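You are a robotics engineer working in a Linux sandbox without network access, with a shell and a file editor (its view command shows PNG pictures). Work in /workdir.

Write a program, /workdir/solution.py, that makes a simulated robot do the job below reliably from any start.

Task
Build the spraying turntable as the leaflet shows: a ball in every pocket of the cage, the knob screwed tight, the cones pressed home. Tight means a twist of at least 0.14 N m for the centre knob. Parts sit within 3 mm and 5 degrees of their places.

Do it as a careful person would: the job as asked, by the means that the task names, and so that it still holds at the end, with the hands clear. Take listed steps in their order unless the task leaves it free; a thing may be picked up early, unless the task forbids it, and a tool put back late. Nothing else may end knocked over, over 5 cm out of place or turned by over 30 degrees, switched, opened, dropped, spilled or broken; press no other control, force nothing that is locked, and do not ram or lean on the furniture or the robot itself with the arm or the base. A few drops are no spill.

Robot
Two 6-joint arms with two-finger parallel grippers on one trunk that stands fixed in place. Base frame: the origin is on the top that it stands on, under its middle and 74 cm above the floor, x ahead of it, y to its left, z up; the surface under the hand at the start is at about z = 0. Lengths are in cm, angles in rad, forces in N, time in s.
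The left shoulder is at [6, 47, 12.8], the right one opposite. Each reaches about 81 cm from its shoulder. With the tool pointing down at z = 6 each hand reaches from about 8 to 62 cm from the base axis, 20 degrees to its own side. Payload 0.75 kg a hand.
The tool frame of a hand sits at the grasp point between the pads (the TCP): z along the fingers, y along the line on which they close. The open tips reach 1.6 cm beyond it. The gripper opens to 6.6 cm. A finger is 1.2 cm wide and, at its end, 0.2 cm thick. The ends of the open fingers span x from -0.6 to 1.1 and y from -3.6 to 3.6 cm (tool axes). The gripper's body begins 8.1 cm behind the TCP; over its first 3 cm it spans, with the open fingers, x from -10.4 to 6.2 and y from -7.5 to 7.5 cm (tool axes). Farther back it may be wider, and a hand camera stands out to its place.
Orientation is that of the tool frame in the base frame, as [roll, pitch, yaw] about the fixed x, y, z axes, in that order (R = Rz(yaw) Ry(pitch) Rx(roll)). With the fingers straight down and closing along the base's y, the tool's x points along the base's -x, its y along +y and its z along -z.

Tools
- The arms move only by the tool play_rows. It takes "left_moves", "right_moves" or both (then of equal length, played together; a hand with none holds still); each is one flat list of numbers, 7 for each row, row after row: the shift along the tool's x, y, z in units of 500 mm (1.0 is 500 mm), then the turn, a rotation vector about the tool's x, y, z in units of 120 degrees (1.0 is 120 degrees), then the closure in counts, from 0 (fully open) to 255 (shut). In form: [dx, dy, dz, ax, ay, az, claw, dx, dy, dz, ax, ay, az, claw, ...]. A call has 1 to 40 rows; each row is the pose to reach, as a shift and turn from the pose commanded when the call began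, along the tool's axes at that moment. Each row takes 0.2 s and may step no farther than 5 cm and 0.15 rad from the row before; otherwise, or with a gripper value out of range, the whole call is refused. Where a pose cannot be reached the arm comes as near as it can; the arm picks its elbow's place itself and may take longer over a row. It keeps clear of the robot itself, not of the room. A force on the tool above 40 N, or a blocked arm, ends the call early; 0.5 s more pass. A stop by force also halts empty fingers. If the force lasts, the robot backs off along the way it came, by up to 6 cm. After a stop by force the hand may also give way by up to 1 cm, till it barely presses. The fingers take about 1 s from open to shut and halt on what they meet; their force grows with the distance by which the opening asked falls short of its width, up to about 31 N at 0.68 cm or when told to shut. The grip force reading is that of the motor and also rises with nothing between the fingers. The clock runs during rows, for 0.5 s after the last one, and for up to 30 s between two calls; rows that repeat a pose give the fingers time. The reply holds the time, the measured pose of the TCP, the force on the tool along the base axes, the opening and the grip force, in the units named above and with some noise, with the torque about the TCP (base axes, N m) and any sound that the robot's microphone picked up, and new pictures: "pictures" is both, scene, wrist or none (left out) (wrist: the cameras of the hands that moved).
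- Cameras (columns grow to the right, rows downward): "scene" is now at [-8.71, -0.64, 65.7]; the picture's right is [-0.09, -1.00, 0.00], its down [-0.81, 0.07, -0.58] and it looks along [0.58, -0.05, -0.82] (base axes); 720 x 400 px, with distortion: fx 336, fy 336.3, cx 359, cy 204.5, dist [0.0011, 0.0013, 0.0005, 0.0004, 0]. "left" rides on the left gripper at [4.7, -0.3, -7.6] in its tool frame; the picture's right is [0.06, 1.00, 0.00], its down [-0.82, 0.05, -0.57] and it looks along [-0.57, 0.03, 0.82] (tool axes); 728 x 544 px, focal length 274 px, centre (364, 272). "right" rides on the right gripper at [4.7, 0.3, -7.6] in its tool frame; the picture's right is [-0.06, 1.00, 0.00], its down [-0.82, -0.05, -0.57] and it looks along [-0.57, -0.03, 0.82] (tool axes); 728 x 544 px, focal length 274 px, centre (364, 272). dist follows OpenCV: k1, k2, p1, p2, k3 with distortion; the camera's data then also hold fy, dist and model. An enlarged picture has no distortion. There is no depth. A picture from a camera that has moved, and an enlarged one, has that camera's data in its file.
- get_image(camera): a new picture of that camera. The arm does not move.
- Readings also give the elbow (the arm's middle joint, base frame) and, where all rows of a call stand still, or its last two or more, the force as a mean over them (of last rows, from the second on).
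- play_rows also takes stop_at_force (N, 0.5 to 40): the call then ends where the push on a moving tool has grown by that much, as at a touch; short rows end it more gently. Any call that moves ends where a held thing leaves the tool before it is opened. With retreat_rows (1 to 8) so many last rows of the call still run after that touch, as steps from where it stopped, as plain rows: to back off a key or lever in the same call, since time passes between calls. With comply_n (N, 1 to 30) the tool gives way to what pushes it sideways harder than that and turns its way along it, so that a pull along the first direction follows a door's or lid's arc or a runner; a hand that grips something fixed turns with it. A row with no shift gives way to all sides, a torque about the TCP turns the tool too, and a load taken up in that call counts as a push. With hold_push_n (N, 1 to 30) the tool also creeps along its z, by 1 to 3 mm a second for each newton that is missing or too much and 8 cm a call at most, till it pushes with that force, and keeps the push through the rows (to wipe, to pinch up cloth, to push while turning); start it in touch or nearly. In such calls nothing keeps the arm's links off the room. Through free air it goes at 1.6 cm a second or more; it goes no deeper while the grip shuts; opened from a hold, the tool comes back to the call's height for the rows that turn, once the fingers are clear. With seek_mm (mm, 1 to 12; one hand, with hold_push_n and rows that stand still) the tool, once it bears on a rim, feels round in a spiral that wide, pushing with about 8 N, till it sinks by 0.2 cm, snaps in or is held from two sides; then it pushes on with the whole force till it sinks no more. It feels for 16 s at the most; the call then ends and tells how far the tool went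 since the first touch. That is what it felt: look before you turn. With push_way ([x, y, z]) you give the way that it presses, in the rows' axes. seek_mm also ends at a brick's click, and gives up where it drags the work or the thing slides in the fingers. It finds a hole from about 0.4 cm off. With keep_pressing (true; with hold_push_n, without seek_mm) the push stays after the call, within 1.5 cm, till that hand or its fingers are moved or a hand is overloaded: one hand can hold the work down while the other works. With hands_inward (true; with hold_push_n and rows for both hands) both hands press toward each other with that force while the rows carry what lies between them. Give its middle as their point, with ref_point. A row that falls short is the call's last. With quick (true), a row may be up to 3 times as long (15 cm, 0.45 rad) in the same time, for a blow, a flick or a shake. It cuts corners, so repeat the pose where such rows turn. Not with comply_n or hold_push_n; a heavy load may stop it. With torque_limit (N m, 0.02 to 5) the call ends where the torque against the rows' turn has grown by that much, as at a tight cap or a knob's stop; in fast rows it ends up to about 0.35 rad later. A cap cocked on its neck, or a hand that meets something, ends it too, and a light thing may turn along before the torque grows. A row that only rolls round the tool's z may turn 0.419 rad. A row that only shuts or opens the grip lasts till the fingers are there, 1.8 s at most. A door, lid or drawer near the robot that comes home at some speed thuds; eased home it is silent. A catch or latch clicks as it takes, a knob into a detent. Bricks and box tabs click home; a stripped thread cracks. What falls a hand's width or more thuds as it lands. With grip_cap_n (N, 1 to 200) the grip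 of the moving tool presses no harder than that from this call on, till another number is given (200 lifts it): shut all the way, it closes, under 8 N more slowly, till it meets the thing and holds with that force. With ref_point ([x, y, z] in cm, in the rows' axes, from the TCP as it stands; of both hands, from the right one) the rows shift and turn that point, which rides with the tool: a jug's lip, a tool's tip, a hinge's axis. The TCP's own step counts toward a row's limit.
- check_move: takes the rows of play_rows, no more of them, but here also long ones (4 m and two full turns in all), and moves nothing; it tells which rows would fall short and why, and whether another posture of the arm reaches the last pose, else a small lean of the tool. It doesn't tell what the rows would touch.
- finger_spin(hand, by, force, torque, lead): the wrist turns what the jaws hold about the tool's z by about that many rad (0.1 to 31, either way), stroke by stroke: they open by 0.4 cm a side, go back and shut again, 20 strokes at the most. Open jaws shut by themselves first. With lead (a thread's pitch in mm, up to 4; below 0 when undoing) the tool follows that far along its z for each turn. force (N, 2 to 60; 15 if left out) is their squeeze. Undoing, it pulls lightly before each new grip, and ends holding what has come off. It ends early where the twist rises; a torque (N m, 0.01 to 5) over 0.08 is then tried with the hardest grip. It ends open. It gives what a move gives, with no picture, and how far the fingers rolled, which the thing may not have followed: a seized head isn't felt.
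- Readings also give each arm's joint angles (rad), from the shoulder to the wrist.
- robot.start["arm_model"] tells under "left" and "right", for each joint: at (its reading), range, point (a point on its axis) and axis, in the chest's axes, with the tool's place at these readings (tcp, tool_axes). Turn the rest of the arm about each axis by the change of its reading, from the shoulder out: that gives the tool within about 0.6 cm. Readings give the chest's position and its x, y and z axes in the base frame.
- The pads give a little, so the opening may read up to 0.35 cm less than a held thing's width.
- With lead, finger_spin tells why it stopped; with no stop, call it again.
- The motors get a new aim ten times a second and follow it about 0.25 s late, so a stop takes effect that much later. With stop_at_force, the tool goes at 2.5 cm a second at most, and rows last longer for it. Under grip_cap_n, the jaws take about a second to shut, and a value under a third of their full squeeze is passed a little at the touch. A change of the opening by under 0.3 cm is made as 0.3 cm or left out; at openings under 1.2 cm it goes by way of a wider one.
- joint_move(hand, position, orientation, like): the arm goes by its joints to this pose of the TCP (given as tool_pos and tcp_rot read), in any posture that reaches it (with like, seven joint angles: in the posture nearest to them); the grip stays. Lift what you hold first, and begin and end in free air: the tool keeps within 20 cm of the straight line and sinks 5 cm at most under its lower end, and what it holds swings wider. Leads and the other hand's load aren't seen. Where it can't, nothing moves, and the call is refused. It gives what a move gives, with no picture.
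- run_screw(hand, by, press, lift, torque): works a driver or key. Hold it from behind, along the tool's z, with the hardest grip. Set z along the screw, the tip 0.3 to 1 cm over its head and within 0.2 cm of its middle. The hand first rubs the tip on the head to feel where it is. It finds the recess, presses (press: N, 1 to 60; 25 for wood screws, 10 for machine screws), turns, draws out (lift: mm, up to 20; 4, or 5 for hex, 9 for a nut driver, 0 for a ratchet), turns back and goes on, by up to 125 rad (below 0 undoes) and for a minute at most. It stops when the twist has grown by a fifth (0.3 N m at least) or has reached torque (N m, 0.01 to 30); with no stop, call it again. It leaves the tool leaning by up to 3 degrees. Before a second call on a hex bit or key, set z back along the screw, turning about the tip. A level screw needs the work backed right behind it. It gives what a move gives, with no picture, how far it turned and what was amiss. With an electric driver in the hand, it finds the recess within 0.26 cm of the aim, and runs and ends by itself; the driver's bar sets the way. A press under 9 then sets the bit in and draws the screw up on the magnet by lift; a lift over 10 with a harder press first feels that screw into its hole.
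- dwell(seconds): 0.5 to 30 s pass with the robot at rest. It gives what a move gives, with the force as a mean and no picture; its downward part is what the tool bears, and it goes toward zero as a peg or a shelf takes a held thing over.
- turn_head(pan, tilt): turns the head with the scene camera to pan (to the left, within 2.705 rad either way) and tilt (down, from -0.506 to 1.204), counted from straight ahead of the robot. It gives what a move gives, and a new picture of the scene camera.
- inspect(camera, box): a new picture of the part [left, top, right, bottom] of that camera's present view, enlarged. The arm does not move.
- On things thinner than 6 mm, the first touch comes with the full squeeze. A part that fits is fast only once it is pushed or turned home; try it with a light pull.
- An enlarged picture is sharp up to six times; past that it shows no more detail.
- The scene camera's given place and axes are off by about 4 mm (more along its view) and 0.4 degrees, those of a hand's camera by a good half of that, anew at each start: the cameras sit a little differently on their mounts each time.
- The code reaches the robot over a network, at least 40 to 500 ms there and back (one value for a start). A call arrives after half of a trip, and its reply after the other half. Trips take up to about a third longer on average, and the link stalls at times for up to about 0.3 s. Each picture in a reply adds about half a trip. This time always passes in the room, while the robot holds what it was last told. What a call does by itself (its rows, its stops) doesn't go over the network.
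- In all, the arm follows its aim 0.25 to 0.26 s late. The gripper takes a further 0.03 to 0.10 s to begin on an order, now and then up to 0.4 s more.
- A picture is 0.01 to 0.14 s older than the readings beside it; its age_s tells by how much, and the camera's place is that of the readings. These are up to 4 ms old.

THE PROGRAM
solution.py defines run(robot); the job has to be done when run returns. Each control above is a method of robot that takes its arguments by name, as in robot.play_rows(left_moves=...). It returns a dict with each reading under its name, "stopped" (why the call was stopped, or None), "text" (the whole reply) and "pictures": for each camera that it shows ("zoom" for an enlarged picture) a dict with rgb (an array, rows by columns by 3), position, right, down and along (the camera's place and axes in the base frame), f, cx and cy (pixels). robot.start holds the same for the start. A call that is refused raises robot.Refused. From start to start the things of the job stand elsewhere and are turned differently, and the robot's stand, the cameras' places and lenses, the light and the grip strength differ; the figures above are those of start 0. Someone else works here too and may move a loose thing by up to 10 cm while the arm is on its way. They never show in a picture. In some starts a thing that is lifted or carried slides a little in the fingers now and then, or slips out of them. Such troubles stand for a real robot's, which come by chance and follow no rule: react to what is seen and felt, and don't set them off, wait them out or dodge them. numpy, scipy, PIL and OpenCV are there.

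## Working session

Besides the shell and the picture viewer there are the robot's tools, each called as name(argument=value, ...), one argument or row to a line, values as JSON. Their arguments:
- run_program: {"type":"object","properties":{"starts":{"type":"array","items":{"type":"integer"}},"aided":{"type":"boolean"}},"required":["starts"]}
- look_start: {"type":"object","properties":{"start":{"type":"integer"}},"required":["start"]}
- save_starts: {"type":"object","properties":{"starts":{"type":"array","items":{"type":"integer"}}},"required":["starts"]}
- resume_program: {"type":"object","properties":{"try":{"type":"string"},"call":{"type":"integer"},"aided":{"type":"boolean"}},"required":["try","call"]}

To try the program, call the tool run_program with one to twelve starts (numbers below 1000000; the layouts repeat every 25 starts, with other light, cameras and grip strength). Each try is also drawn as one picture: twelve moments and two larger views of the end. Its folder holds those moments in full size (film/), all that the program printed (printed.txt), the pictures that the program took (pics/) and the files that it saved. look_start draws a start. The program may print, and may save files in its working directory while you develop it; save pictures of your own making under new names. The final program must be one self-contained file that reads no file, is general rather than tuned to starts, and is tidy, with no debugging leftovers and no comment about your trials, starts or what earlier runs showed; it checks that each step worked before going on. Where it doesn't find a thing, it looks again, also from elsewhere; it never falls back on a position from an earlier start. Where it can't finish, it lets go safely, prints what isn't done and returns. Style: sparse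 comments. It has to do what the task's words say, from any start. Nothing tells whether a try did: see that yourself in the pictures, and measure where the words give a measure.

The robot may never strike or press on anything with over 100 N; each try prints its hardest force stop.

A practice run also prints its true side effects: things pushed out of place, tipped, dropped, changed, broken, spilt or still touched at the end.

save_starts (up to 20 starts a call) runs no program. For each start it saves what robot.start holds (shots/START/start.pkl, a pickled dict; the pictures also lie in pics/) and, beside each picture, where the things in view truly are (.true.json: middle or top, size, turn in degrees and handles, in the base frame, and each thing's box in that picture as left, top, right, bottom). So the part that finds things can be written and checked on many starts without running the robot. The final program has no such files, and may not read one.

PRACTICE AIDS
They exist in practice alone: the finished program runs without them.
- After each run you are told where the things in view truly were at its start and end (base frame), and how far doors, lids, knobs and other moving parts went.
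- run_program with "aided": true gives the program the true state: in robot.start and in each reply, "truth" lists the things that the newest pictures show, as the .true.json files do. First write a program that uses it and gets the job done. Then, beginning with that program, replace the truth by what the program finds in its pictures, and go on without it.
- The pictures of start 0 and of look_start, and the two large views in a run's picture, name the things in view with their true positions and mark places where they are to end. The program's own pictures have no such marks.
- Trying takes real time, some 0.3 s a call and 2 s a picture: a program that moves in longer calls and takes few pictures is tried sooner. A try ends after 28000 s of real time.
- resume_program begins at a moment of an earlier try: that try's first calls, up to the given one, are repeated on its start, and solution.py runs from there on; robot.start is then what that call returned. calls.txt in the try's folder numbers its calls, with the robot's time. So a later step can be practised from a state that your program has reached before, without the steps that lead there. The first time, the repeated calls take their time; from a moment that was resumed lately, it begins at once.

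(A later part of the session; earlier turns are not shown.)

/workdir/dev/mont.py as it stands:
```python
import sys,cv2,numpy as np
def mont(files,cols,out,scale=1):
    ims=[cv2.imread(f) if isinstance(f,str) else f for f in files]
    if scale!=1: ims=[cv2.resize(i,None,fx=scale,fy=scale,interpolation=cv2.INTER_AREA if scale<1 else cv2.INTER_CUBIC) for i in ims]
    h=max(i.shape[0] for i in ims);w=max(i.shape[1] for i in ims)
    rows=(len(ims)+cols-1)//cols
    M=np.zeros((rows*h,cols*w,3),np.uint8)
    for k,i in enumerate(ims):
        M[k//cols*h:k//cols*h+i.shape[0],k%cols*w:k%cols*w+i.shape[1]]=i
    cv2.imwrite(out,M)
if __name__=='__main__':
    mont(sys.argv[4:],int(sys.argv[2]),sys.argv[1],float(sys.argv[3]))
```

run_program(
  starts=[11],
  aided=true,
)

```text
start 11: the program ran to its end; ended at 4 s after 12 calls; force stops 0; side effects: none; picture: runs/003_start11/film.png
truly, at the start (base frame, cm): ball cage middle [23.7, 30.4, 1.2], turned 147.0 degrees; turntable platter middle [19.8, -27.3, 1.4], turned -37.0 degrees; steel ball middle [39.6, 25.9, 1.3], turned 23.0 degrees; steel ball middle [51.7, 26.0, 2.5], turned -61.0 degrees; steel ball middle [57.4, 30.9, 1.3], turned 174.0 degrees; steel ball middle [34.1, 14.6, 1.3], turned 118.0 degrees; steel ball middle [43.7, 42.6, 1.3], turned -162.0 degrees; steel ball middle [44.9, 37.0, 1.3], turned 30.0 degrees; steel ball middle [44.4, 22.0, 2.5], turned 13.0 degrees; steel ball middle [38.7, 33.1, 1.3], turned 6.0 degrees; centre knob middle [49.7, 8.7, 0.9], turned -86.0 degrees; paint cone middle [47.7, -8.1, 1.3], turned 85.0 degrees; paint cone middle [55.8, -30.8, 1.3], turned -116.0 degrees; paint cone middle [47.7, -0.5, 1.3], turned 147.0 degrees; paint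 cone middle [38.2, -32.9, 1.1], turned 60.0 degrees; copper knob middle [44.0, 53.3, 2.2], turned 90.0 degrees
truly, at the end (base frame, cm): ball cage middle [23.7, 30.4, 1.2], turned 147.0 degrees; turntable platter middle [19.8, -27.3, 1.4], turned -37.0 degrees; steel ball middle [39.6, 25.9, 1.3], turned 23.0 degrees; steel ball middle [51.7, 26.0, 2.5], turned -61.0 degrees; steel ball middle [57.4, 30.9, 1.3], turned 174.0 degrees; steel ball middle [34.1, 14.6, 1.3], turned 118.0 degrees; steel ball middle [43.7, 42.6, 1.3], turned -162.0 degrees; steel ball middle [44.9, 37.0, 1.3], turned 30.0 degrees; steel ball middle [44.4, 22.0, 2.5], turned 13.0 degrees; steel ball middle [38.7, 33.1, 1.3], turned 6.0 degrees; centre knob middle [49.7, 8.7, 0.9], turned -86.0 degrees; paint cone middle [47.7, -8.1, 1.3], turned 85.0 degrees; paint cone middle [55.8, -30.8, 1.3], turned -116.0 degrees; paint cone middle [47.7, -0.5, 1.3], turned 147.0 degrees; paint cone middle [38.2, -32.9, 1.1], turned 60.0 degrees; copper knob middle [44.0, 53.3, 2.2], turned 90.0 degrees
6.0, 'tilt': 0, 'foot_top_z': [0.0, 1.8]}, {'name': 'paint cone', 'centre': [47.7, -8.1, 1.3], 'size': [2.6, 2.6, 5.3], 'yaw': 85.0, 'tilt': 90, 'foot_top_z': [0.0, 2.6]}, {'name': 'paint cone', 'centre': [55.8, -30.8, 1.3], 'size': [2.6, 2.6, 5.3], 'yaw': -116.0, 'tilt': 90, 'foot_top_z': [0.0, 2.6]}, {'name': 'paint cone', 'centre': [47.7, -0.5, 1.3], 'size': [2.6, 2.6, 5.3], 'yaw': 147.0, 'tilt': 90, 'foot_top_z': [0.0, 2.6]}, {'name': 'paint cone', 'centre': [38.2, -32.9, 1.1], 'size': [2.6, 2.6, 5.3], 'yaw': 60.0, 'tilt': 112, 'foot_top_z': [-1.1, 3.4]}, {'name': 'copper knob', 'centre': [44.0, 53.3, 2.2], 'size': [2.0, 2.0, 3.1], 'yaw': 90.0, 'tilt': 0, 'foot_top_z': [0.6, 3.7]}]
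2.85 times; it has an f, cx and cy of its own
{'position': array([-8.9 , -0.39, 65.46]), 'right': array([-0.0543, -0.9985,  0.    ]), 'down': array([-0.8336,  0.0453, -0.5505]), 'along': array([ 0.5497, -0.0299, -0.8349]), 'f': 929.7, 'cx': 414.2, 'cy': 553.7, 'age_s': 0.027, 'rgb': (399, 720, 3)}
[250, 40, 345, 95] (399, 720, 3) 2365.6
[340, 40, 435, 95] (399, 720, 3) 2365.6
[250, 90, 345, 145] (399, 720, 3) 2365.6
[340, 90, 435, 145] (399, 720, 3) 2365.6
[300, 170, 410, 255] (399, 720, 3) 1531.6
[160, 210, 260, 295] (399, 720, 3) 1531.6
[420, 205, 535, 305] (399, 720, 3) 1301.5
[295, 140, 400, 175] (399, 720, 3) 2237.9
[400, 120, 505, 195] (399, 720, 3) 1734.9
[165, 130, 300, 210] (399, 720, 3) 1626.9
clock: 3.4
left_tool_pos: [40.52, 37.75, 26.14]
left_tcp_rot: [3.134, -0.012, 3.14]
left_ft_force: [0.1, 0.3, 0.1]
left_moment: [-0.09, 0.0, -0.01]
left_width: 6.6
left_grasp_force: 0.0
left_joint angles: [0.264, 0.007, 0.0, 1.45, -0.003, 1.696, 0.26]
left_elbow: [12.01, 45.4, 42.81]
right_tool_pos: [39.58, -46.92, 20.34]
right_tcp_rot: [3.142, -0.012, -3.138]
right_ft_force: [1.9, 0.4, -0.2]
right_moment: [0.06, 0.07, -0.02]
right_width: 6.6
right_grasp_force: 0.0
right_joint angles: [0.002, -0.066, 0.0, 1.731, 0.0, 1.491, -0.003]
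right_elbow: [9.99, -46.98, 43.12]
chest position: [0.0, -0.01, 12.79]
chest axes: [[1.0, 0.0, 0.0], [0.0, 1.0, 0.0], [0.0, 0.0, 1.0]]
head pan, tilt: [-0.002, 0.901]
dict_keys(['stopped', 'text', 'clock', 'left_tool_pos', 'left_tcp_rot', 'left_ft_force', 'left_moment', 'left_width', 'left_grasp_force', 'left_joint angles', 'left_elbow', 'right_tool_pos', 'right_tcp_rot', 'right_ft_force', 'right_moment', 'right_width', 'right_grasp_force', 'right_joint angles', 'right_elbow', 'chest position', 'chest axes', 'head pan, tilt', 'truth', 'pictures'])
```

```bash
cd /workdir && ls -R runs/003_start11 | head -80; head -c 1500 runs/003_start11/printed.txt; cat runs/003_start11/calls.txt
```

```text
runs/003_start11:
calls.txt
film
film.png
pics
printed.txt
solution.py

runs/003_start11/film:
00_0s.png
01_0s.png
02_0s.png
03_3s.png
04_3s.png
05_3s.png
06_3s.png
07_3s.png
08_3s.png
09_4s.png
10_4s.png
11_4s.png

runs/003_start11/pics:
000_left.json
000_left.png
000_right.json
000_right.png
000_scene.json
000_scene.png
001_zoom.json
001_zoom.png
002_zoom.json
002_zoom.png
003_zoom.json
003_zoom.png
004_zoom.json
004_zoom.png
005_zoom.json
005_zoom.png
006_zoom.json
006_zoom.png
007_zoom.json
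007_zoom.png
008_zoom.json
008_zoom.png
009_zoom.json
009_zoom.png
010_zoom.json
010_zoom.png
011_zoom.json
011_zoom.png
012_scene.json
012_scene.png
/workdir/runs/003_start11 ['.link', 'solution.py', 'printed.txt', 'pics'] 3.13.15 (main, Aug  5 2026, 12:25:43) [GCC 15.3.0] 2
['Refused', 'start']
dict_keys(['stopped', 'text', 'clock', 'left_tool_pos', 'left_tcp_rot', 'left_ft_force', 'left_moment', 'left_width', 'left_grasp_force', 'left_joint angles', 'left_elbow', 'right_tool_pos', 'right_tcp_rot', 'right_ft_force', 'right_moment', 'right_width', 'right_grasp_force', 'right_joint angles', 'right_elbow', 'chest position', 'chest axes', 'head pan, tilt', 'truth', 'pictures', 'arm_model'])
[{'name': 'ball cage', 'centre': [23.7, 30.4, 1.2], 'size': [16.6, 16.6, 2.4], 'yaw': 147.0, 'tilt': 0, 'foot_top_z': [0.0, 2.4]}, {'name': 'turntable platter', 'centre': [19.8, -27.3, 1.4], 'size': [19.6, 19.6, 2.7], 'yaw': -37.0, 'tilt': 0, 'foot_top_z': [0.0, 2.7]}, {'name': 'steel ball', 'centre': [39.6, 25.9, 1.3], 'size': [2.5, 2.5, 2.5], 'yaw': 23.0, 'tilt': 0, 'foot_top_z': [0.0, 2.5]}, {'name': 'steel ball', 'centre': [51.7, 26.0, 2.5], 'size': [2.5, 2.5, 2.5], 'yaw': -61.0, 'tilt': 0, 'foot_top_z': [1.2, 3.7]}, {'name': 'steel ball', 'centre': [57.4, 30.9, 1.3], 'size': [2.5, 2.5, 2.5], 'yaw': 174.0, 'tilt': 0, 'foot_top_z': [0.0, 2.5]}, {'name': 'steel ball', 'centre': [34.1, 14.6, 1.3], 'size': [2.5, 2.5, 2.5], 'yaw': 118.0, 'tilt': 0, 'foot_top_z': [0.0, 2.5]}, {'name': 'steel ball', 'centre': [43.7, 42.6, 1.3], 'size': [2.5, 2.5, 2.5], 'yaw': -162.0, 'tilt': 0, 'foot_top_z': [0.0, 2.5]}, {'name': 'steel ball', 'centre': [44.1 0.1 s inspect
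2 0.3 s inspect
3 0.5 s inspect
4 0.8 s inspect
5 1.0 s inspect
6 1.2 s inspect
7 1.4 s inspect
8 1.6 s inspect
9 1.8 s inspect
10 2.0 s inspect
11 2.2 s inspect
12 3.4 s turn_head
```

```bash
cd /workdir && python3 dev/mont.py dev/m1.png 2 1 runs/003_start11/pics/00{2,3,4,5}_zoom.png;  python3 dev/mont.py dev/m2.png 2 1 runs/003_start11/pics/0{06,07,08,09,10,11}_zoom.png
```

```text
(no output)
```

View /workdir/dev/m1.png

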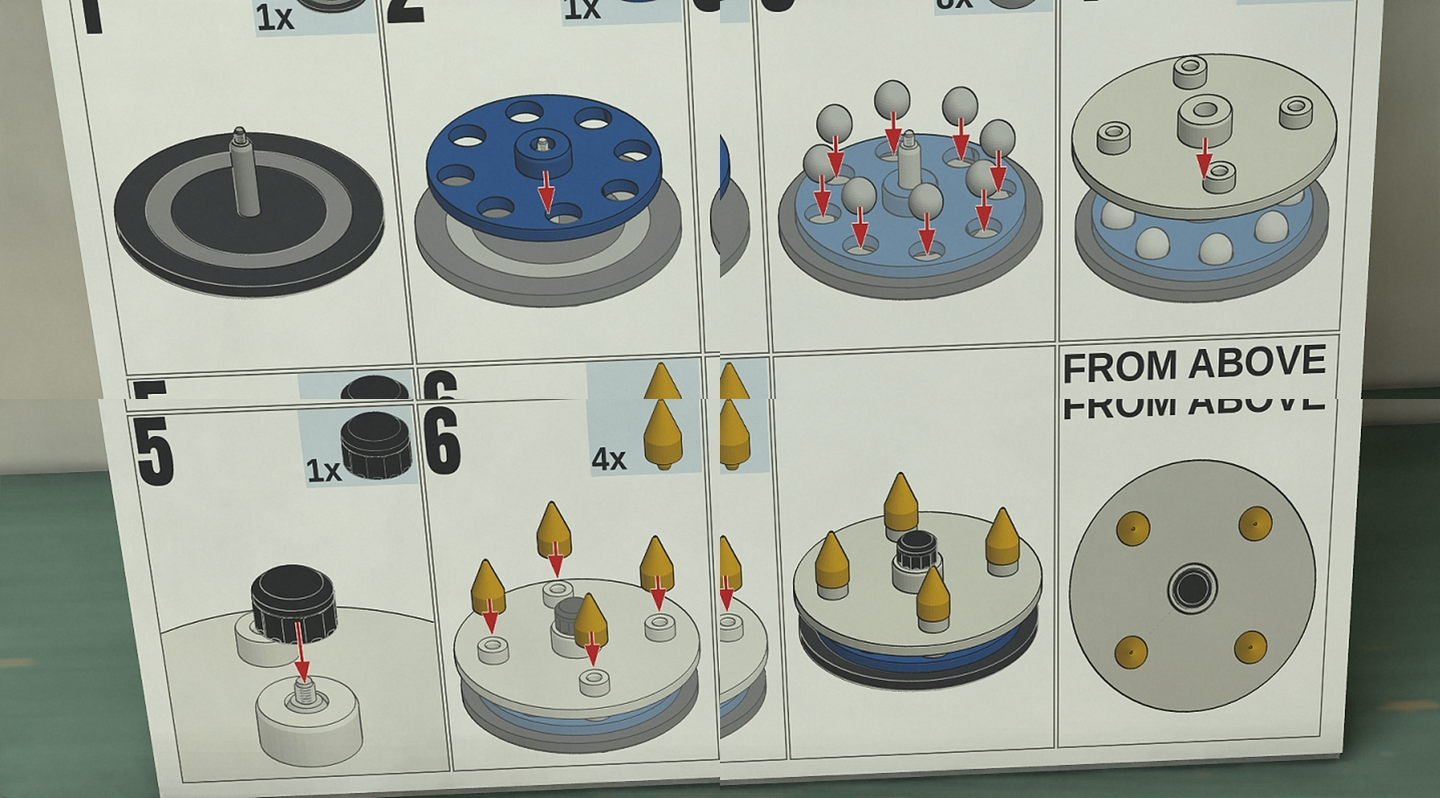

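View /workdir/dev/m2.png

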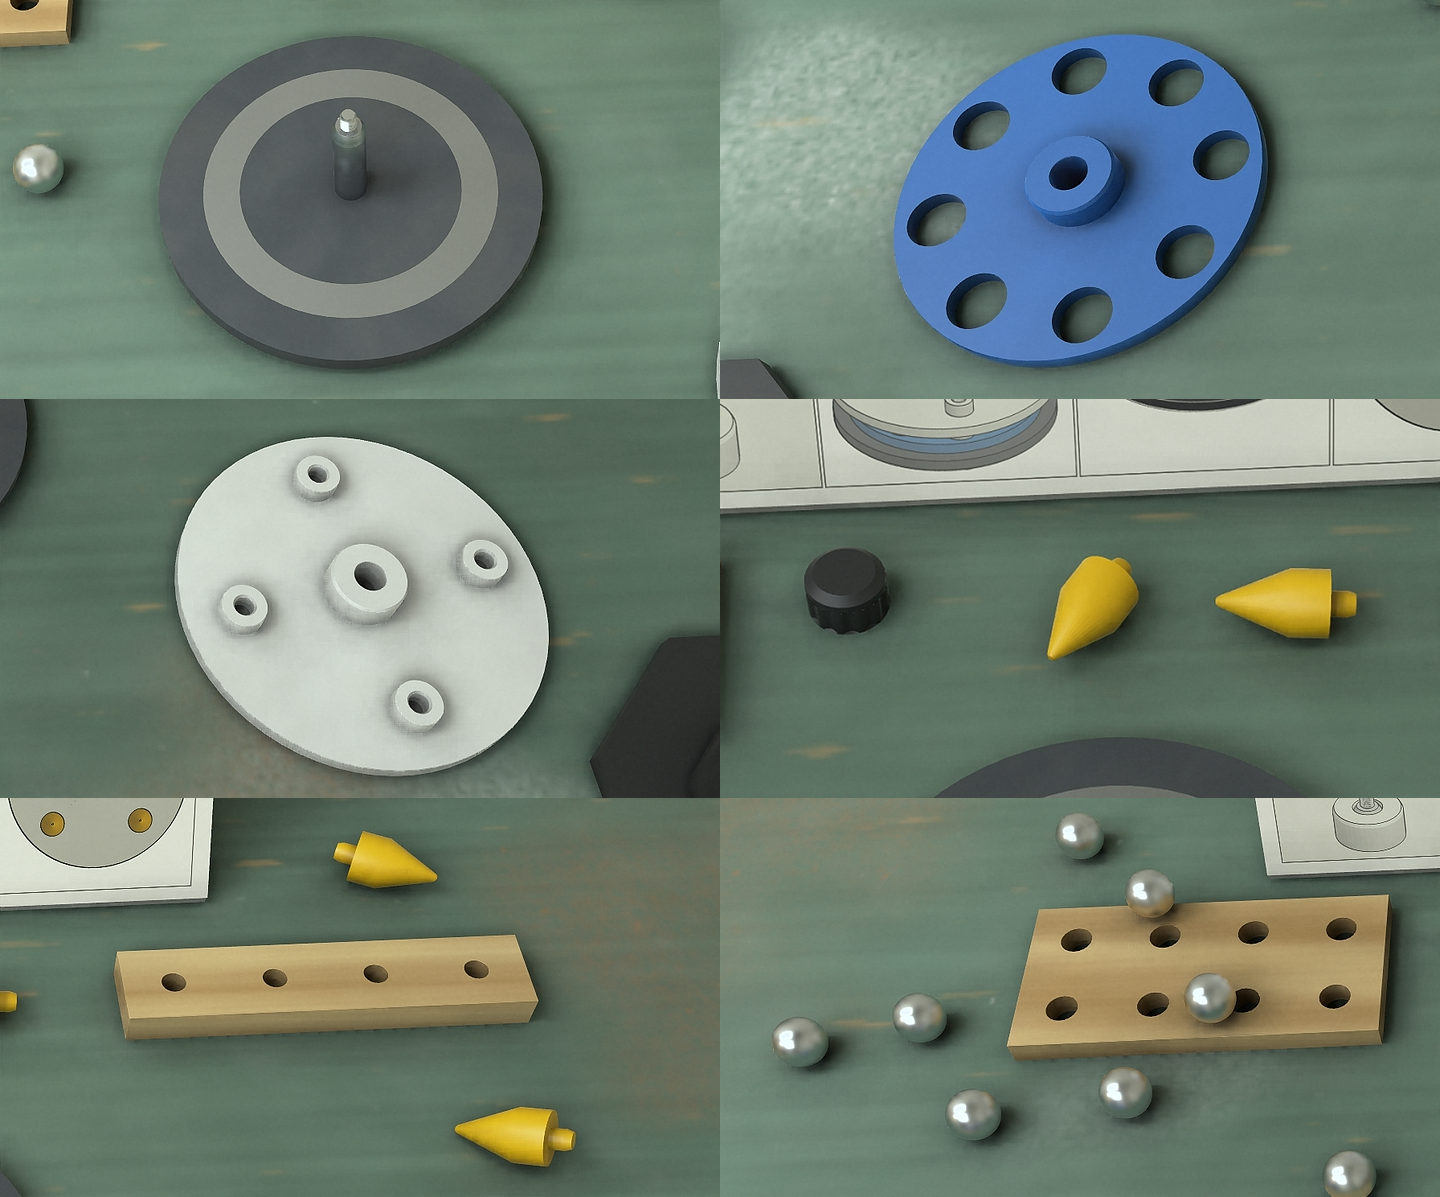

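View /workdir/runs/003_start11/film.png

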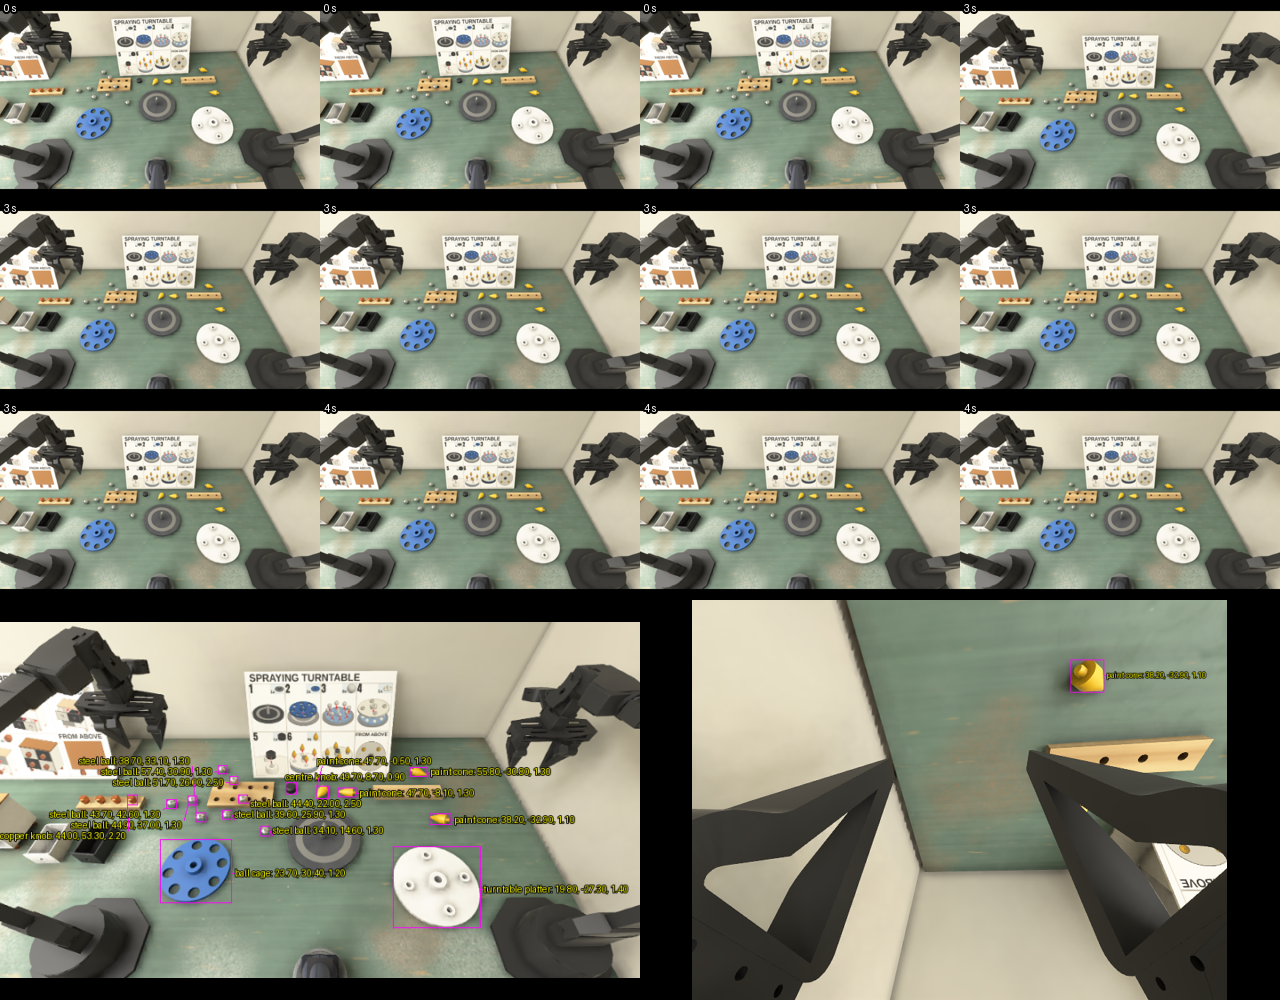

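```bash
cd /workdir && cat > dev/lib0.py <<'E'
import numpy as np, cv2, pickle, time
from scipy.spatial.transform import Rotation as Rot
def rpy(a): return Rot.from_euler('xyz', a).as_matrix()
def rv(v): return Rot.from_rotvec(v).as_matrix()
def lg(R): return Rot.from_matrix(R).as_rotvec()
DOWN = np.diag([-1., 1, -1])
def down(yaw=0, tilt=0): return rv([0,0,yaw]) @ rv([0,-tilt,0]) @ DOWN
class Bot:
    def __init__(s, robot):
        s.robot = robot; s.r = robot.start; s.log = [('start', {}, robot.start)]
        s.cmd = {h: s.pose(h) for h in ('left', 'right')}; s.claw = {'left': 0, 'right': 0}
    def pose(s, h): return np.array(s.r[h + '_tool_pos'], float), rpy(s.r[h + '_tcp_rot'])
    def call(s, name, **k):
        t = time.time()
        r = getattr(s.robot, name)(**k)
        if 'left_tool_pos' in r: s.r = r
        s.log.append((name, dict(k, cmd=dict(s.cmd), dt=time.time() - t), r)); return r
    def rows(s, h, p, R, step=4.0, turn=0.14, hold=0):
        p0, R0 = s.cmd[h]; d = R0.T @ (np.array(p) - p0); w = lg(R0.T @ R)
        n = int(max(1, np.ceil(np.linalg.norm(d) / step), np.ceil(np.linalg.norm(w) / turn)))
        out = []
        for i in list(range(1, n + 1)) + [n] * hold:
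            out += [*(d * i / n / 50), *(w * i / n / np.radians(120)), s.claw[h]]
        return [float(x) for x in out]
    def move(s, h, p, R=None, step=4.0, hold=0, **k):
        if R is None: R = s.cmd[h][1]
        rows = s.rows(h, p, R, step, hold=hold); s.cmd[h] = (np.array(p, float), R)
        return s.call('play_rows', **{h + '_moves': rows}, **k)
    def jm(s, h, p, R, **k):
        s.cmd[h] = (np.array(p, float), R)
        return s.call('joint_move', hand=h, position=[float(x) for x in p], orientation=[float(x) for x in Rot.from_matrix(R).as_euler('xyz')], **k)
    def show(s, h, tag=''):
        p, R = s.pose(h); pc, Rc = s.cmd[h]
        print(tag, h, 't', s.r['clock'], 'dt %.1f' % s.log[-1][1].get('dt', 0), 'pos', p.round(2), 'err', (p - pc).round(2), np.degrees(lg(R @ Rc.T)).round(1), 'F', s.r[h + '_ft_force'], 'w', s.r[h + '_width'], s.r[h + '_grasp_force'], s.r.get('stopped'))
    def save(s): pickle.dump(s.log, open('log.pkl', 'wb'))
E
cat > solution.py <<'E'
import sys; sys.path.insert(0,'/workdir/dev')
from lib0 import *
def run(robot):
    b = Bot(robot)
    try:
        r = b.call('check_move', right_moves=[0,0,-2,0,0,0,0]); print(r['text']); print(r.keys())
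        r = b.jm('right', [39,-47,22], down(0)); print(r['text']); b.show('right')
        r = b.jm('left', [39,47,22], down(0)); b.show('left')
        for box in ([300,170,420,255],[160,210,280,295],[420,205,540,305]):
            b.call('inspect', camera='scene', box=box)
        for h,sg in (('right',1),('left',-1)):
            for p,y,t in (([32,-5*sg,18],0,0),([32,-1,13],1.0*sg,0),([32,-1,13],2.0*sg,0),([32,-1,13],-0.3*sg,0),([29,-7*sg,13],1.0*sg,0.4),([30,-3*sg,16],1.0*sg,-0.3),([30,-3*sg,20],0.5*sg,0),
                          ([22,-28*sg,16],0.5*sg,0),([22,-28*sg,10],0.5*sg,0),([22,-28*sg,12],-1*sg,0),([26,-28*sg,12],2*sg,0)):
                b.move(h,p,down(y,t),hold=1,pictures='wrist'); b.show(h)
            b.move(h,[39,-47*sg,22],down(0)); b.show(h)
    finally:
        b.save()
E
```

```text
(no output)
```

run_program(
  starts=[11],
  aided=true,
)

```text
start 11: the program ran to its end; ended at 73 s after 30 calls; force stops 0; side effects: none; picture: runs/004_start11/film.png
truly, at the start (base frame, cm): ball cage middle [23.7, 30.4, 1.2], turned 147.0 degrees; turntable platter middle [19.8, -27.3, 1.4], turned -37.0 degrees; steel ball middle [39.6, 25.9, 1.3], turned 23.0 degrees; steel ball middle [51.7, 26.0, 2.5], turned -61.0 degrees; steel ball middle [57.4, 30.9, 1.3], turned 174.0 degrees; steel ball middle [34.1, 14.6, 1.3], turned 118.0 degrees; steel ball middle [43.7, 42.6, 1.3], turned -162.0 degrees; steel ball middle [44.9, 37.0, 1.3], turned 30.0 degrees; steel ball middle [44.4, 22.0, 2.5], turned 13.0 degrees; steel ball middle [38.7, 33.1, 1.3], turned 6.0 degrees; centre knob middle [49.7, 8.7, 0.9], turned -86.0 degrees; paint cone middle [47.7, -8.1, 1.3], turned 85.0 degrees; paint cone middle [55.8,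 -30.8, 1.3], turned -116.0 degrees; paint cone middle [47.7, -0.5, 1.3], turned 147.0 degrees; paint cone middle [38.2, -32.9, 1.1], turned 60.0 degrees; copper knob middle [44.0, 53.3, 2.2], turned 90.0 degrees
truly, at the end (base frame, cm): ball cage middle [23.7, 30.4, 1.2], turned 147.0 degrees; turntable platter middle [19.8, -27.3, 1.4], turned -37.0 degrees; steel ball middle [39.6, 25.9, 1.3], turned 23.0 degrees; steel ball middle [51.7, 26.0, 2.5], turned -61.0 degrees; steel ball middle [57.4, 30.9, 1.3], turned 174.0 degrees; steel ball middle [34.1, 14.6, 1.3], turned 118.0 degrees; steel ball middle [43.7, 42.6, 1.3], turned -162.0 degrees; steel ball middle [44.9, 37.0, 1.3], turned 30.0 degrees; steel ball middle [44.4, 22.0, 2.5], turned 13.0 degrees; steel ball middle [38.7, 33.1, 1.3], turned 6.0 degrees; centre knob middle [49.7, 8.7, 0.9], turned -86.0 degrees; paint cone middle [47.7, -8.1, 1.3], turned 85.0 degrees; paint cone middle [55.8, -30.8, 1.3], turned -116.0 degrees; paint cone middle [47.7, -0.5, 1.3], turned 147.0 degrees; paint cone middle [38.2, -32.9, 1.1], turned 60.0 degrees; copper knob middle [44.0, 53.3, 2.2], turned 90.0 degrees
s [31.99 -1.16 12.22] err [-0.01 -0.16 -0.78] [-1.1  0.5  0.2] F [-2.7, -4.1, -0.1] w 6.6 0.0 None
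 right t 18.1 dt 2.2 pos [28.95 -7.15 11.72] err [-0.05 -0.15 -1.28] [-1.8  0.9  0. ] F [4.6, 8.7, 0.4] w 6.6 0.1 None
 right t 20.1 dt 1.7 pos [30.05 -3.24 15.27] err [ 0.05 -0.24 -0.73] [-0.8  0.3  0.1] F [-7.9, -13.9, -4.2] w 6.6 0.1 None
 right t 21.9 dt 1.6 pos [30.01 -2.94 18.15] err [ 0.01  0.06 -1.85] [-1.9  1.4  0.1] F [8.1, 15.2, 4.4] w 6.6 0.0 None
 right t 24.3 dt 1.8 pos [ 21.8  -27.85  15.66] err [-0.2   0.15 -0.34] [-0.9  0.9 -0.1] F [3.6, 5.2, 2.6] w 6.6 0.1 None
 right t 25.6 dt 1.5 pos [ 21.65 -28.06   9.94] err [-0.35 -0.06 -0.06] [-0.3  0.3 -0.1] F [0.4, -0.7, 5.0] w 6.6 0.1 None
 right t 28.6 dt 2.1 pos [ 21.78 -28.26  11.23] err [-0.22 -0.26 -0.77] [-1.1  1.   0.4] F [0.2, 0.9, -5.5] w 6.6 0.1 None
 right t 34.0 dt 3.3 pos [ 25.65 -28.26  11.62] err [-0.35 -0.26 -0.38] [-0.5  0.6 -0.1] F [-3.6, -3.7, -1.4] w 6.6 0.0 None
 right t 37.6 dt 1.9 pos [ 38.71 -46.83  21.6 ] err [-0.29  0.17 -0.4 ] [-0.   0.7  0.3] F [-6.7, -0.5, -4.0] w 6.6 0.1 None
 left t 40.7 dt 2.0 pos [32.36  5.1  17.2 ] err [ 0.36  0.1  -0.8 ] [ 0.7  0.5 -0.3] F [-6.7, 9.8, -4.0] w 6.6 0.0 None
 left t 43.2 dt 1.9 pos [32.07 -0.72 12.12] err [ 0.07  0.28 -0.88] [0.9 0.6 0.4] F [-7.1, 13.7, -2.3] w 6.6 0.1 None
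 left t 45.8 dt 1.9 pos [31.92 -0.82 12.03] err [-0.08  0.18 -0.97] [1.  0.6 0.2] F [-3.6, 6.2, -0.9] w 6.6 0.0 None
 left t 50.1 dt 2.7 pos [31.91 -0.84 11.91] err [-0.09  0.16 -1.09] [ 1.   0.6 -0.4] F [4.2, -6.6, 3.3] w 6.6 0.1 None
 left t 53.0 dt 2.0 pos [28.88  7.18 11.66] err [-0.12  0.18 -1.34] [1.8 0.8 0.3] F [6.0, -8.9, 0.5] w 6.6 0.1 None
 left t 55.0 dt 1.5 pos [29.95  3.11 15.29] err [-0.05  0.11 -0.71] [ 0.8  0.  -0.2] F [-8.0, 13.4, -4.3] w 6.6 0.1 None
 left t 56.9 dt 1.5 pos [30.19  2.94 18.17] err [ 0.19 -0.06 -1.83] [ 2.1  1.3 -0.2] F [8.3, -14.6, 3.7] w 6.6 0.0 None
 left t 59.2 dt 1.7 pos [21.81 28.29 15.62] err [-0.19  0.29 -0.38] [1.  0.8 0. ] F [3.8, -4.7, 2.5] w 6.6 0.0 None
 left t 60.5 dt 1.5 pos [21.92 28.17  9.98] err [-0.08  0.17 -0.02] [0.3 0.3 0.1] F [0.8, -0.7, 3.5] w 6.6 0.0 None
 left t 63.6 dt 2.1 pos [21.8  28.25 11.28] err [-0.2   0.25 -0.72] [ 1.   1.  -0.3] F [0.8, -0.6, -4.9] w 6.6 0.1 None
 left t 68.9 dt 3.2 pos [25.72 28.13 11.64] err [-0.28  0.13 -0.36] [0.6 0.7 0.4] F [-5.4, 3.2, -1.4] w 6.6 0.0 None
 left t 72.7 dt 1.8 pos [38.68 46.91 21.34] err [-0.32 -0.09 -0.66] [ 0.   0.6 -0.4] F [-5.8, -0.1, -2.5] w 6.6 0.1 None
```

```bash
cd /workdir; cat $(ls -d runs/* | tail -1)/printed.txt
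```

```text
right hand would fall short: row 1 (row 1: joint 5 at its end (1 is at the shoulder); short by 81.2 cm and 0.0 rad; no clear posture reaches the last pose from here)
dict_keys(['stopped', 'text', 'right hand would fall short', 'truth', 'pictures'])
clock: 1.0
left_tool_pos: [40.52, 37.75, 26.13]
left_tcp_rot: [3.134, -0.012, 3.14]
left_ft_force: [0.0, 0.3, 0.0]
left_moment: [-0.1, -0.01, -0.01]
left_width: 6.6
left_grasp_force: 0.0
left_joint angles: [0.264, 0.007, 0.0, 1.45, -0.003, 1.696, 0.26]
left_elbow: [12.01, 45.4, 42.81]
right_tool_pos: [38.96, -46.94, 20.83]
right_tcp_rot: [3.14, -0.026, -3.138]
right_ft_force: [0.7, 1.6, -5.1]
right_moment: [0.03, -0.23, 0.0]
right_width: 6.6
right_grasp_force: 0.0
right_joint angles: [0.002, -0.079, 0.0, 1.728, 0.002, 1.52, -0.003]
right_elbow: [9.61, -47.0, 43.2]
chest position: [0.0, -0.01, 12.79]
chest axes: [[1.0, 0.0, 0.0], [0.0, 1.0, 0.0], [0.0, 0.0, 1.0]]
head pan, tilt: [-0.054, 0.988]
 right t 1.0 dt 0.5 pos [ 38.96 -46.94  20.83] err [-0.04  0.06 -1.17] [0.1 1.5 0.2] F [0.7, 1.6, -5.1] w 6.6 0.0 None
 left t 2.1 dt 0.6 pos [39.12 47.   21.29] err [ 0.12  0.   -0.71] [-0.   1.5  0.2] F [7.3, -0.2, 1.4] w 6.6 0.2 None
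 right t 5.8 dt 2.1 pos [31.79 -5.32 17.1 ] err [-0.21 -0.32 -0.9 ] [-0.9  0.5  0.5] F [-6.5, -10.0, -3.2] w 6.6 0.0 None
 right t 8.3 dt 2.3 pos [31.91 -1.32 12.1 ] err [-0.09 -0.32 -0.9 ] [-1.4  0.6 -0.4] F [-5.7, -10.9, -2.3] w 6.6 0.0 None
 right t 10.9 dt 2.0 pos [31.93 -1.24 12.04] err [-0.07 -0.24 -0.96] [-1.3  0.5 -0.3] F [2.1, 3.8, 2.5] w 6.6 0.1 None
 right t 15.2 dt 2.8 pos [31.99 -1.16 12.22] err [-0.01 -0.16 -0.78] [-1.1  0.5  0.2] F [-2.7, -4.1, -0.1] w 6.6 0.0 None
 right t 18.1 dt 2.2 pos [28.95 -7.15 11.72] err [-0.05 -0.15 -1.28] [-1.8  0.9  0. ] F [4.6, 8.7, 0.4] w 6.6 0.1 None
 right t 20.1 dt 1.7 pos [30.05 -3.24 15.27] err [ 0.05 -0.24 -0.73] [-0.8  0.3  0.1] F [-7.9, -13.9, -4.2] w 6.6 0.1 None
 right t 21.9 dt 1.6 pos [30.01 -2.94 18.15] err [ 0.01  0.06 -1.85] [-1.9  1.4  0.1] F [8.1, 15.2, 4.4] w 6.6 0.0 None
 right t 24.3 dt 1.8 pos [ 21.8  -27.85  15.66] err [-0.2   0.15 -0.34] [-0.9  0.9 -0.1] F [3.6, 5.2, 2.6] w 6.6 0.1 None
 right t 25.6 dt 1.5 pos [ 21.65 -28.06   9.94] err [-0.35 -0.06 -0.06] [-0.3  0.3 -0.1] F [0.4, -0.7, 5.0] w 6.6 0.1 None
 right t 28.6 dt 2.1 pos [ 21.78 -28.26  11.23] err [-0.22 -0.26 -0.77] [-1.1  1.   0.4] F [0.2, 0.9, -5.5] w 6.6 0.1 None
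 right t 34.0 dt 3.3 pos [ 25.65 -28.26  11.62] err [-0.35 -0.26 -0.38] [-0.5  0.6 -0.1] F [-3.6, -3.7, -1.4] w 6.6 0.0 None
 right t 37.6 dt 1.9 pos [ 38.71 -46.83  21.6 ] err [-0.29  0.17 -0.4 ] [-0.   0.7  0.3] F [-6.7, -0.5, -4.0] w 6.6 0.1 None
 left t 40.7 dt 2.0 pos [32.36  5.1  17.2 ] err [ 0.36  0.1  -0.8 ] [ 0.7  0.5 -0.3] F [-6.7, 9.8, -4.0] w 6.6 0.0 None
 left t 43.2 dt 1.9 pos [32.07 -0.72 12.12] err [ 0.07  0.28 -0.88] [0.9 0.6 0.4] F [-7.1, 13.7, -2.3] w 6.6 0.1 None
 left t 45.8 dt 1.9 pos [31.92 -0.82 12.03] err [-0.08  0.18 -0.97] [1.  0.6 0.2] F [-3.6, 6.2, -0.9] w 6.6 0.0 None
 left t 50.1 dt 2.7 pos [31.91 -0.84 11.91] err [-0.09  0.16 -1.09] [ 1.   0.6 -0.4] F [4.2, -6.6, 3.3] w 6.6 0.1 None
 left t 53.0 dt 2.0 pos [28.88  7.18 11.66] err [-0.12  0.18 -1.34] [1.8 0.8 0.3] F [6.0, -8.9, 0.5] w 6.6 0.1 None
 left t 55.0 dt 1.5 pos [29.95  3.11 15.29] err [-0.05  0.11 -0.71] [ 0.8  0.  -0.2] F [-8.0, 13.4, -4.3] w 6.6 0.1 None
 left t 56.9 dt 1.5 pos [30.19  2.94 18.17] err [ 0.19 -0.06 -1.83] [ 2.1  1.3 -0.2] F [8.3, -14.6, 3.7] w 6.6 0.0 None
 left t 59.2 dt 1.7 pos [21.81 28.29 15.62] err [-0.19  0.29 -0.38] [1.  0.8 0. ] F [3.8, -4.7, 2.5] w 6.6 0.0 None
 left t 60.5 dt 1.5 pos [21.92 28.17  9.98] err [-0.08  0.17 -0.02] [0.3 0.3 0.1] F [0.8, -0.7, 3.5] w 6.6 0.0 None
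 left t 63.6 dt 2.1 pos [21.8  28.25 11.28] err [-0.2   0.25 -0.72] [ 1.   1.  -0.3] F [0.8, -0.6, -4.9] w 6.6 0.1 None
 left t 68.9 dt 3.2 pos [25.72 28.13 11.64] err [-0.28  0.13 -0.36] [0.6 0.7 0.4] F [-5.4, 3.2, -1.4] w 6.6 0.0 None
 left t 72.7 dt 1.8 pos [38.68 46.91 21.34] err [-0.32 -0.09 -0.66] [ 0.   0.6 -0.4] F [-5.8, -0.1, -2.5] w 6.6 0.1 None
```

```bash
cd /workdir && ls runs/004_start11/pics | grep png | tr '\n' ' '; cd runs/004_start11/pics; python3 /workdir/dev/mont.py /workdir/dev/m1.png 3 0.66 $(ls *_right.png | sed -n '2,10p')
```

```text
000_left.png 000_right.png 000_scene.png 004_zoom.png 005_zoom.png 006_zoom.png 007_right.png 009_right.png 010_right.png 012_right.png 013_right.png 015_right.png 016_right.png 017_right.png 019_right.png 020_right.png 021_right.png 024_left.png 026_left.png 027_left.png 029_left.png 030_left.png 032_left.png 033_left.png 034_left.png 036_left.png 037_left.png 038_left.png 
```

View /workdir/dev/m1.png

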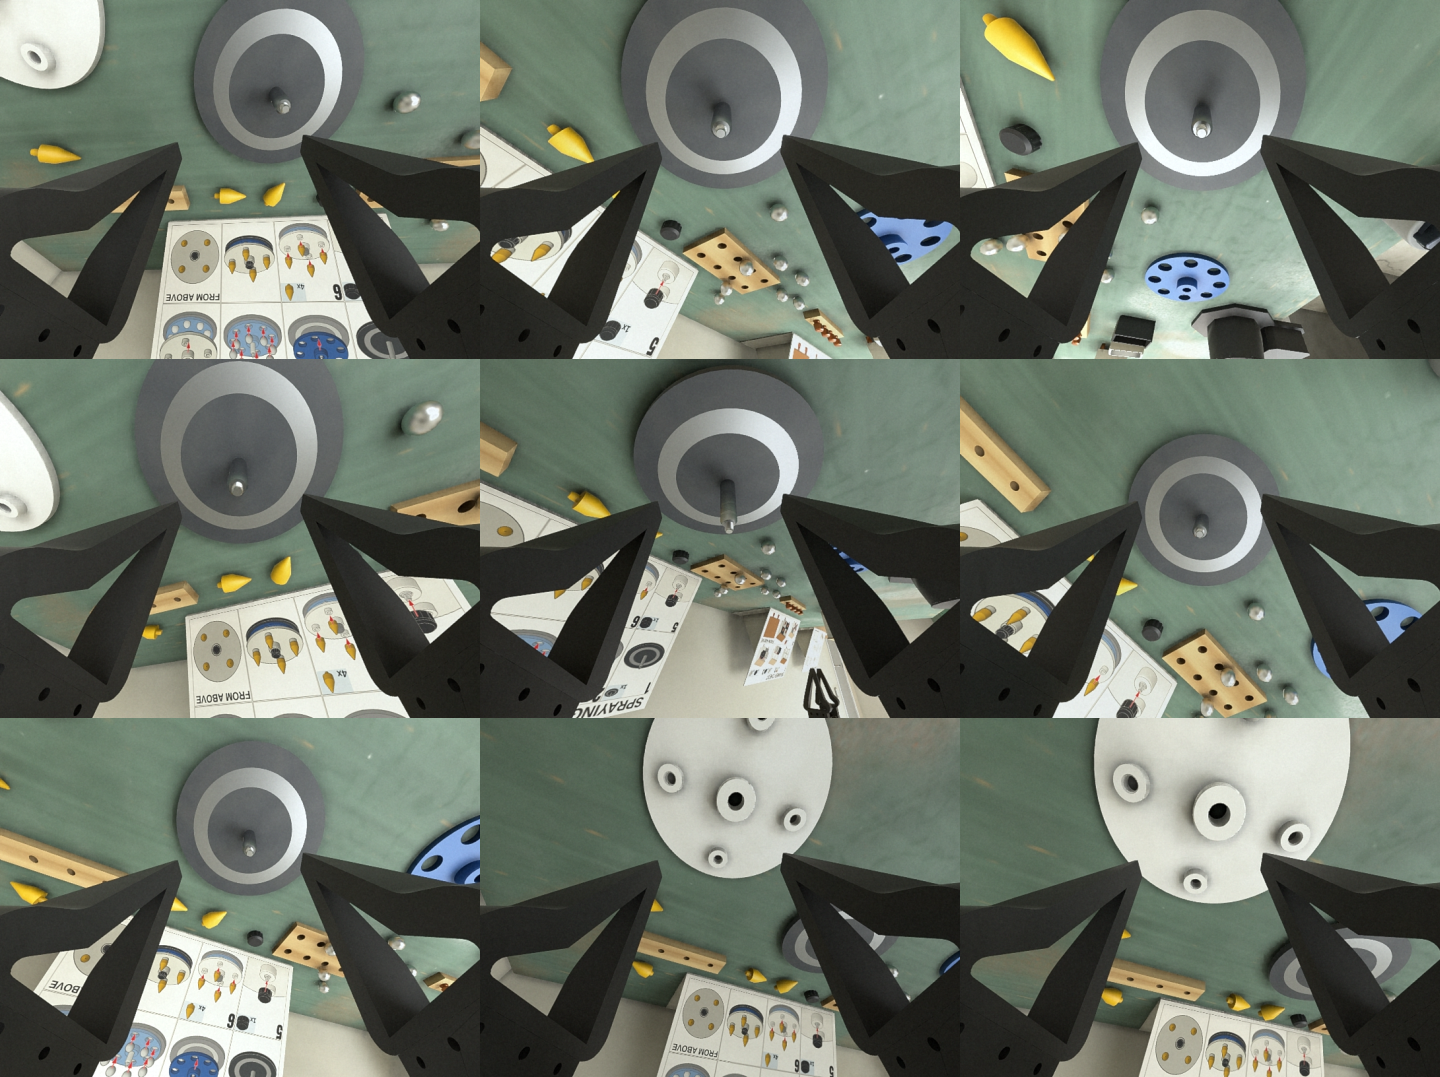

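```bash
cd /workdir && cat > dev/an1.py <<'E'
import json,numpy as np,pickle
from scipy.optimize import least_squares
from scipy.spatial.transform import Rotation as Rot
np.set_printoptions(suppress=True,linewidth=200)
for s in range(25):
    st=pickle.load(open(f'shots/{s}/start.pkl','rb'))
    line=f'{s:2d} '
    for c in ('left','right'):
        cam=st['pictures'][c]; R0=np.array([cam['right'],cam['down'],cam['along']]).T; p0=cam['position']
        T=[t for t in json.load(open(f'shots/{s}/pics/000_{c}.true.json'))['things'] if t['name'] in('steel ball','centre knob','copper knob','paint cone') and t['box'][0]>1 and t['box'][1]>1 and t['box'][2]<726 and t['box'][3]<542]
        if len(T)<4: line+=' '*60; continue
        P=np.array([t['centre'] for t in T]); U=np.array([[(t['box'][0]+t['box'][2])/2,(t['box'][1]+t['box'][3])/2] for t in T])
        def res(x):
            R=Rot.from_rotvec(x[3:]).as_matrix()@R0; q=(P-p0-x[:3])@R
            return np.r_[(q[:,:2]/q[:,2:]*cam['f']+[cam['cx'],cam['cy']]-U).ravel(),x[:3]*.5]
        r=least_squares(res,np.zeros(6),loss='soft_l1')
        tcp=np.array(st[c+'_tool_pos']); d=Rot.from_rotvec(r.x[3:]).apply(tcp-p0)+p0+r.x[:3]-tcp
        line+=f'{c} n{len(T)} dtcp {d.round(1)} rot {np.degrees(r.x[3:]).round(1)} rms {np.std(r.fun):.1f} | '
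    print(line)
E
python3 dev/an1.py
```

```text
Traceback (most recent call last):
  File "/workdir/dev/an1.py", line 10, in <module>
    T=[t for t in json.load(open(f'shots/{s}/pics/000_{c}.true.json'))['things'] if t['name'] in('steel ball','centre knob','copper knob','paint cone') and t['box'][0]>1 and t['box'][1]>1 and t['box'][2]<726 and t['box'][3]<542]
                                                                                                                                                            ~^^^^^^^
KeyError: 'box'
```

```bash
cd /workdir && head -c 700 shots/0/pics/000_left.true.json; echo; sed -i "s/if t\['name'\] in(/if 'box' in t and t['name'] in(/" dev/an1.py; python3 dev/an1.py
```

```text
{"time_s": 0.0, "things": [{"name": "ball cage", "centre": [22.1, 23.1, 1.2], "size": [16.6, 16.6, 2.4], "yaw": 130.0, "tilt": 0, "foot_top_z": [0.0, 2.4], "box": [335, 0, 502, 50]}, {"name": "turntable platter", "centre": [25.8, -29.8, 1.4], "size": [19.6, 19.6, 2.7], "yaw": 83.0, "tilt": 0, "foot_top_z": [0.0, 2.7]}, {"name": "steel ball", "centre": [40.2, 4.9, 1.3], "size": [2.5, 2.5, 2.5], "yaw": 44.0, "tilt": 0, "foot_top_z": [0.0, 2.5], "box": [182, 145, 213, 174]}, {"name": "steel ball", "centre": [41.1, 21.3, 2.5], "size": [2.5, 2.5, 2.5], "yaw": 71.0, "tilt": 1, "foot_top_z": [1.2, 3.7], "box": [359, 172, 384, 199]}, {"name": "steel ball", "centre": [44.5, -4.5, 1.3], "size": [2.5, 
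 0 left n9 dtcp [ 0.5 -0.1  0.2] rot [ 2.3 -0.9  1.8] rms 0.6 | right n7 dtcp [ 1.4  0.3 -0.4] rot [-4.7 -3.8  2.2] rms 0.3 | 
 1 left n8 dtcp [ 0.5  0.4 -0.1] rot [2.4 0.6 1.2] rms 1.7 | right n8 dtcp [0.7 0.3 0.1] rot [-2.1 -3.   1.7] rms 0.5 | 
 2 left n7 dtcp [-0.3  0.1  0.7] rot [-2.8  1.5  1.2] rms 1.2 | right n6 dtcp [-0.   0.3 -0.7] rot [ 1.2 -2.2  0.4] rms 1.3 | 
 3 left n7 dtcp [ 0.2 -0.6  0.1] rot [ 1.8 -4.4 -0.1] rms 0.5 | right n6 dtcp [ 0.5 -0.7  0.4] rot [4.8 4.5 0.4] rms 0.8 | 
 4 left n8 dtcp [-0.2 -0.2  0.2] rot [-1.2  1.9  2.9] rms 1.0 | right n8 dtcp [-0.1 -0.   0.2] rot [ 0.2  1.4 -3.1] rms 1.4 | 
 5 left n7 dtcp [ 0.3 -0.   0.2] rot [ 2.7 -0.9 -0.6] rms 0.2 | right n6 dtcp [ 1.1  0.7 -0.5] rot [-1.7 -3.4  0.9] rms 3.4 | 
 6 left n8 dtcp [ 0.2 -0.2 -0.1] rot [-1.2  0.6  2.6] rms 0.9 | right n7 dtcp [ 0.1  0.5 -0.7] rot [-2.1 -1.7 -1.7] rms 0.9 | 
 7 left n9 dtcp [ 0.1  0.4 -0.1] rot [ 3.3 -2.7  2.9] rms 0.2 | right n8 dtcp [-0.  -0.5  0.2] rot [-0.7  2.  -0.9] rms 0.5 | 
 8 left n8 dtcp [-0.   0.2 -0.2] rot [-1.   1.4 -0.5] rms 1.3 | right n5 dtcp [1.  0.6 2.5] rot [-0.4 -0.6  2.3] rms 0.9 | 
 9 left n4 dtcp [ 0.1  0.6 -0.9] rot [ 1.2 -2.4  1.1] rms 0.7 | right n7 dtcp [ 0.8 -1.   0.3] rot [-1.9  1.7 -0.3] rms 1.6 | 
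10 left n8 dtcp [0.1 0.1 1. ] rot [-2.3 -0.3 -3.7] rms 0.9 |                                                             
11 left n8 dtcp [-0.2  0.4  0.1] rot [ 1.9 -3.2  0.4] rms 0.3 |                                                             
12 left n8 dtcp [ 0.2  0.5 -0.4] rot [ 2.6 -1.3 -2.5] rms 2.1 | right n8 dtcp [ 0.7 -1.2 -0.6] rot [-2.   1.9 -1. ] rms 1.4 | 
13 left n5 dtcp [-0.3 -0.7 -0.3] rot [-2.1  0.4  0. ] rms 0.2 | right n6 dtcp [ 0.2  0.  -0.1] rot [-1.3  0.5  1.9] rms 2.3 | 
14 left n7 dtcp [-0.4  0.6  0.1] rot [-3.5  2.7  1.3] rms 1.1 | right n6 dtcp [-0.  -0.4 -0.2] rot [-1.5  0.5 -1.3] rms 0.9 | 
15 left n7 dtcp [ 0.1 -0.1  0.5] rot [-2.1  0.8 -0.3] rms 0.6 | right n9 dtcp [0.7 0.5 0.4] rot [-0.3  2.1 -4.8] rms 2.7 | 
16 left n9 dtcp [ 0.2 -0.1 -0. ] rot [0.4 0.7 1.2] rms 0.5 | right n7 dtcp [-0.8  0.2 -0.1] rot [ 0.9 -0.9 -2.1] rms 2.7 | 
17 left n6 dtcp [ 0.2 -0.4  0.2] rot [ 2.1 -1.6  4.3] rms 0.6 | right n7 dtcp [-0.1 -0.7  0.6] rot [ 1.3  3.8 -2.9] rms 0.9 | 
18 left n8 dtcp [ 0.3  0.  -0.4] rot [ 1.  -0.1 -0.7] rms 0.2 | right n5 dtcp [0.5 0.2 0.5] rot [-0.2  0.4  4.8] rms 0.6 | 
19 left n7 dtcp [-0.6 -0.9  0.2] rot [-3.  -0.8  1.9] rms 0.9 | right n8 dtcp [ 1.3 -0.1 -0.1] rot [-2.9 -2.7  1.1] rms 3.0 | 
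20 left n9 dtcp [ 0.1 -0.3 -0.3] rot [-3.4 -1.8 -1.2] rms 0.6 | right n7 dtcp [ 0.4 -0.2  0. ] rot [0.  0.8 0.2] rms 2.0 | 
21 left n8 dtcp [ 0.2 -0.  -0. ] rot [ 2.1 -2.2 -1.1] rms 2.4 | right n8 dtcp [0.3 1.  0.2] rot [ 0.3 -4.1  0.1] rms 1.0 | 
22 left n7 dtcp [ 0.2  0.1 -0.1] rot [ 1.9 -1.4 -6.3] rms 0.2 | right n7 dtcp [-0.1 -0.3  0.3] rot [3.  3.9 3.9] rms 2.4 | 
23 left n7 dtcp [-0.  -0.7  0.1] rot [-3.1 -1.6 -1.9] rms 0.2 | right n5 dtcp [-1.   0.5  0.7] rot [ 4.7  3.3 -1.3] rms 1.1 | 
24 left n9 dtcp [-0.  -0.5  0.4] rot [-1.3 -1.  -0.7] rms 0.7 | right n6 dtcp [ 0.9 -0.1  1. ] rot [-1.3  3.8  1.5] rms 2.0 | 
```

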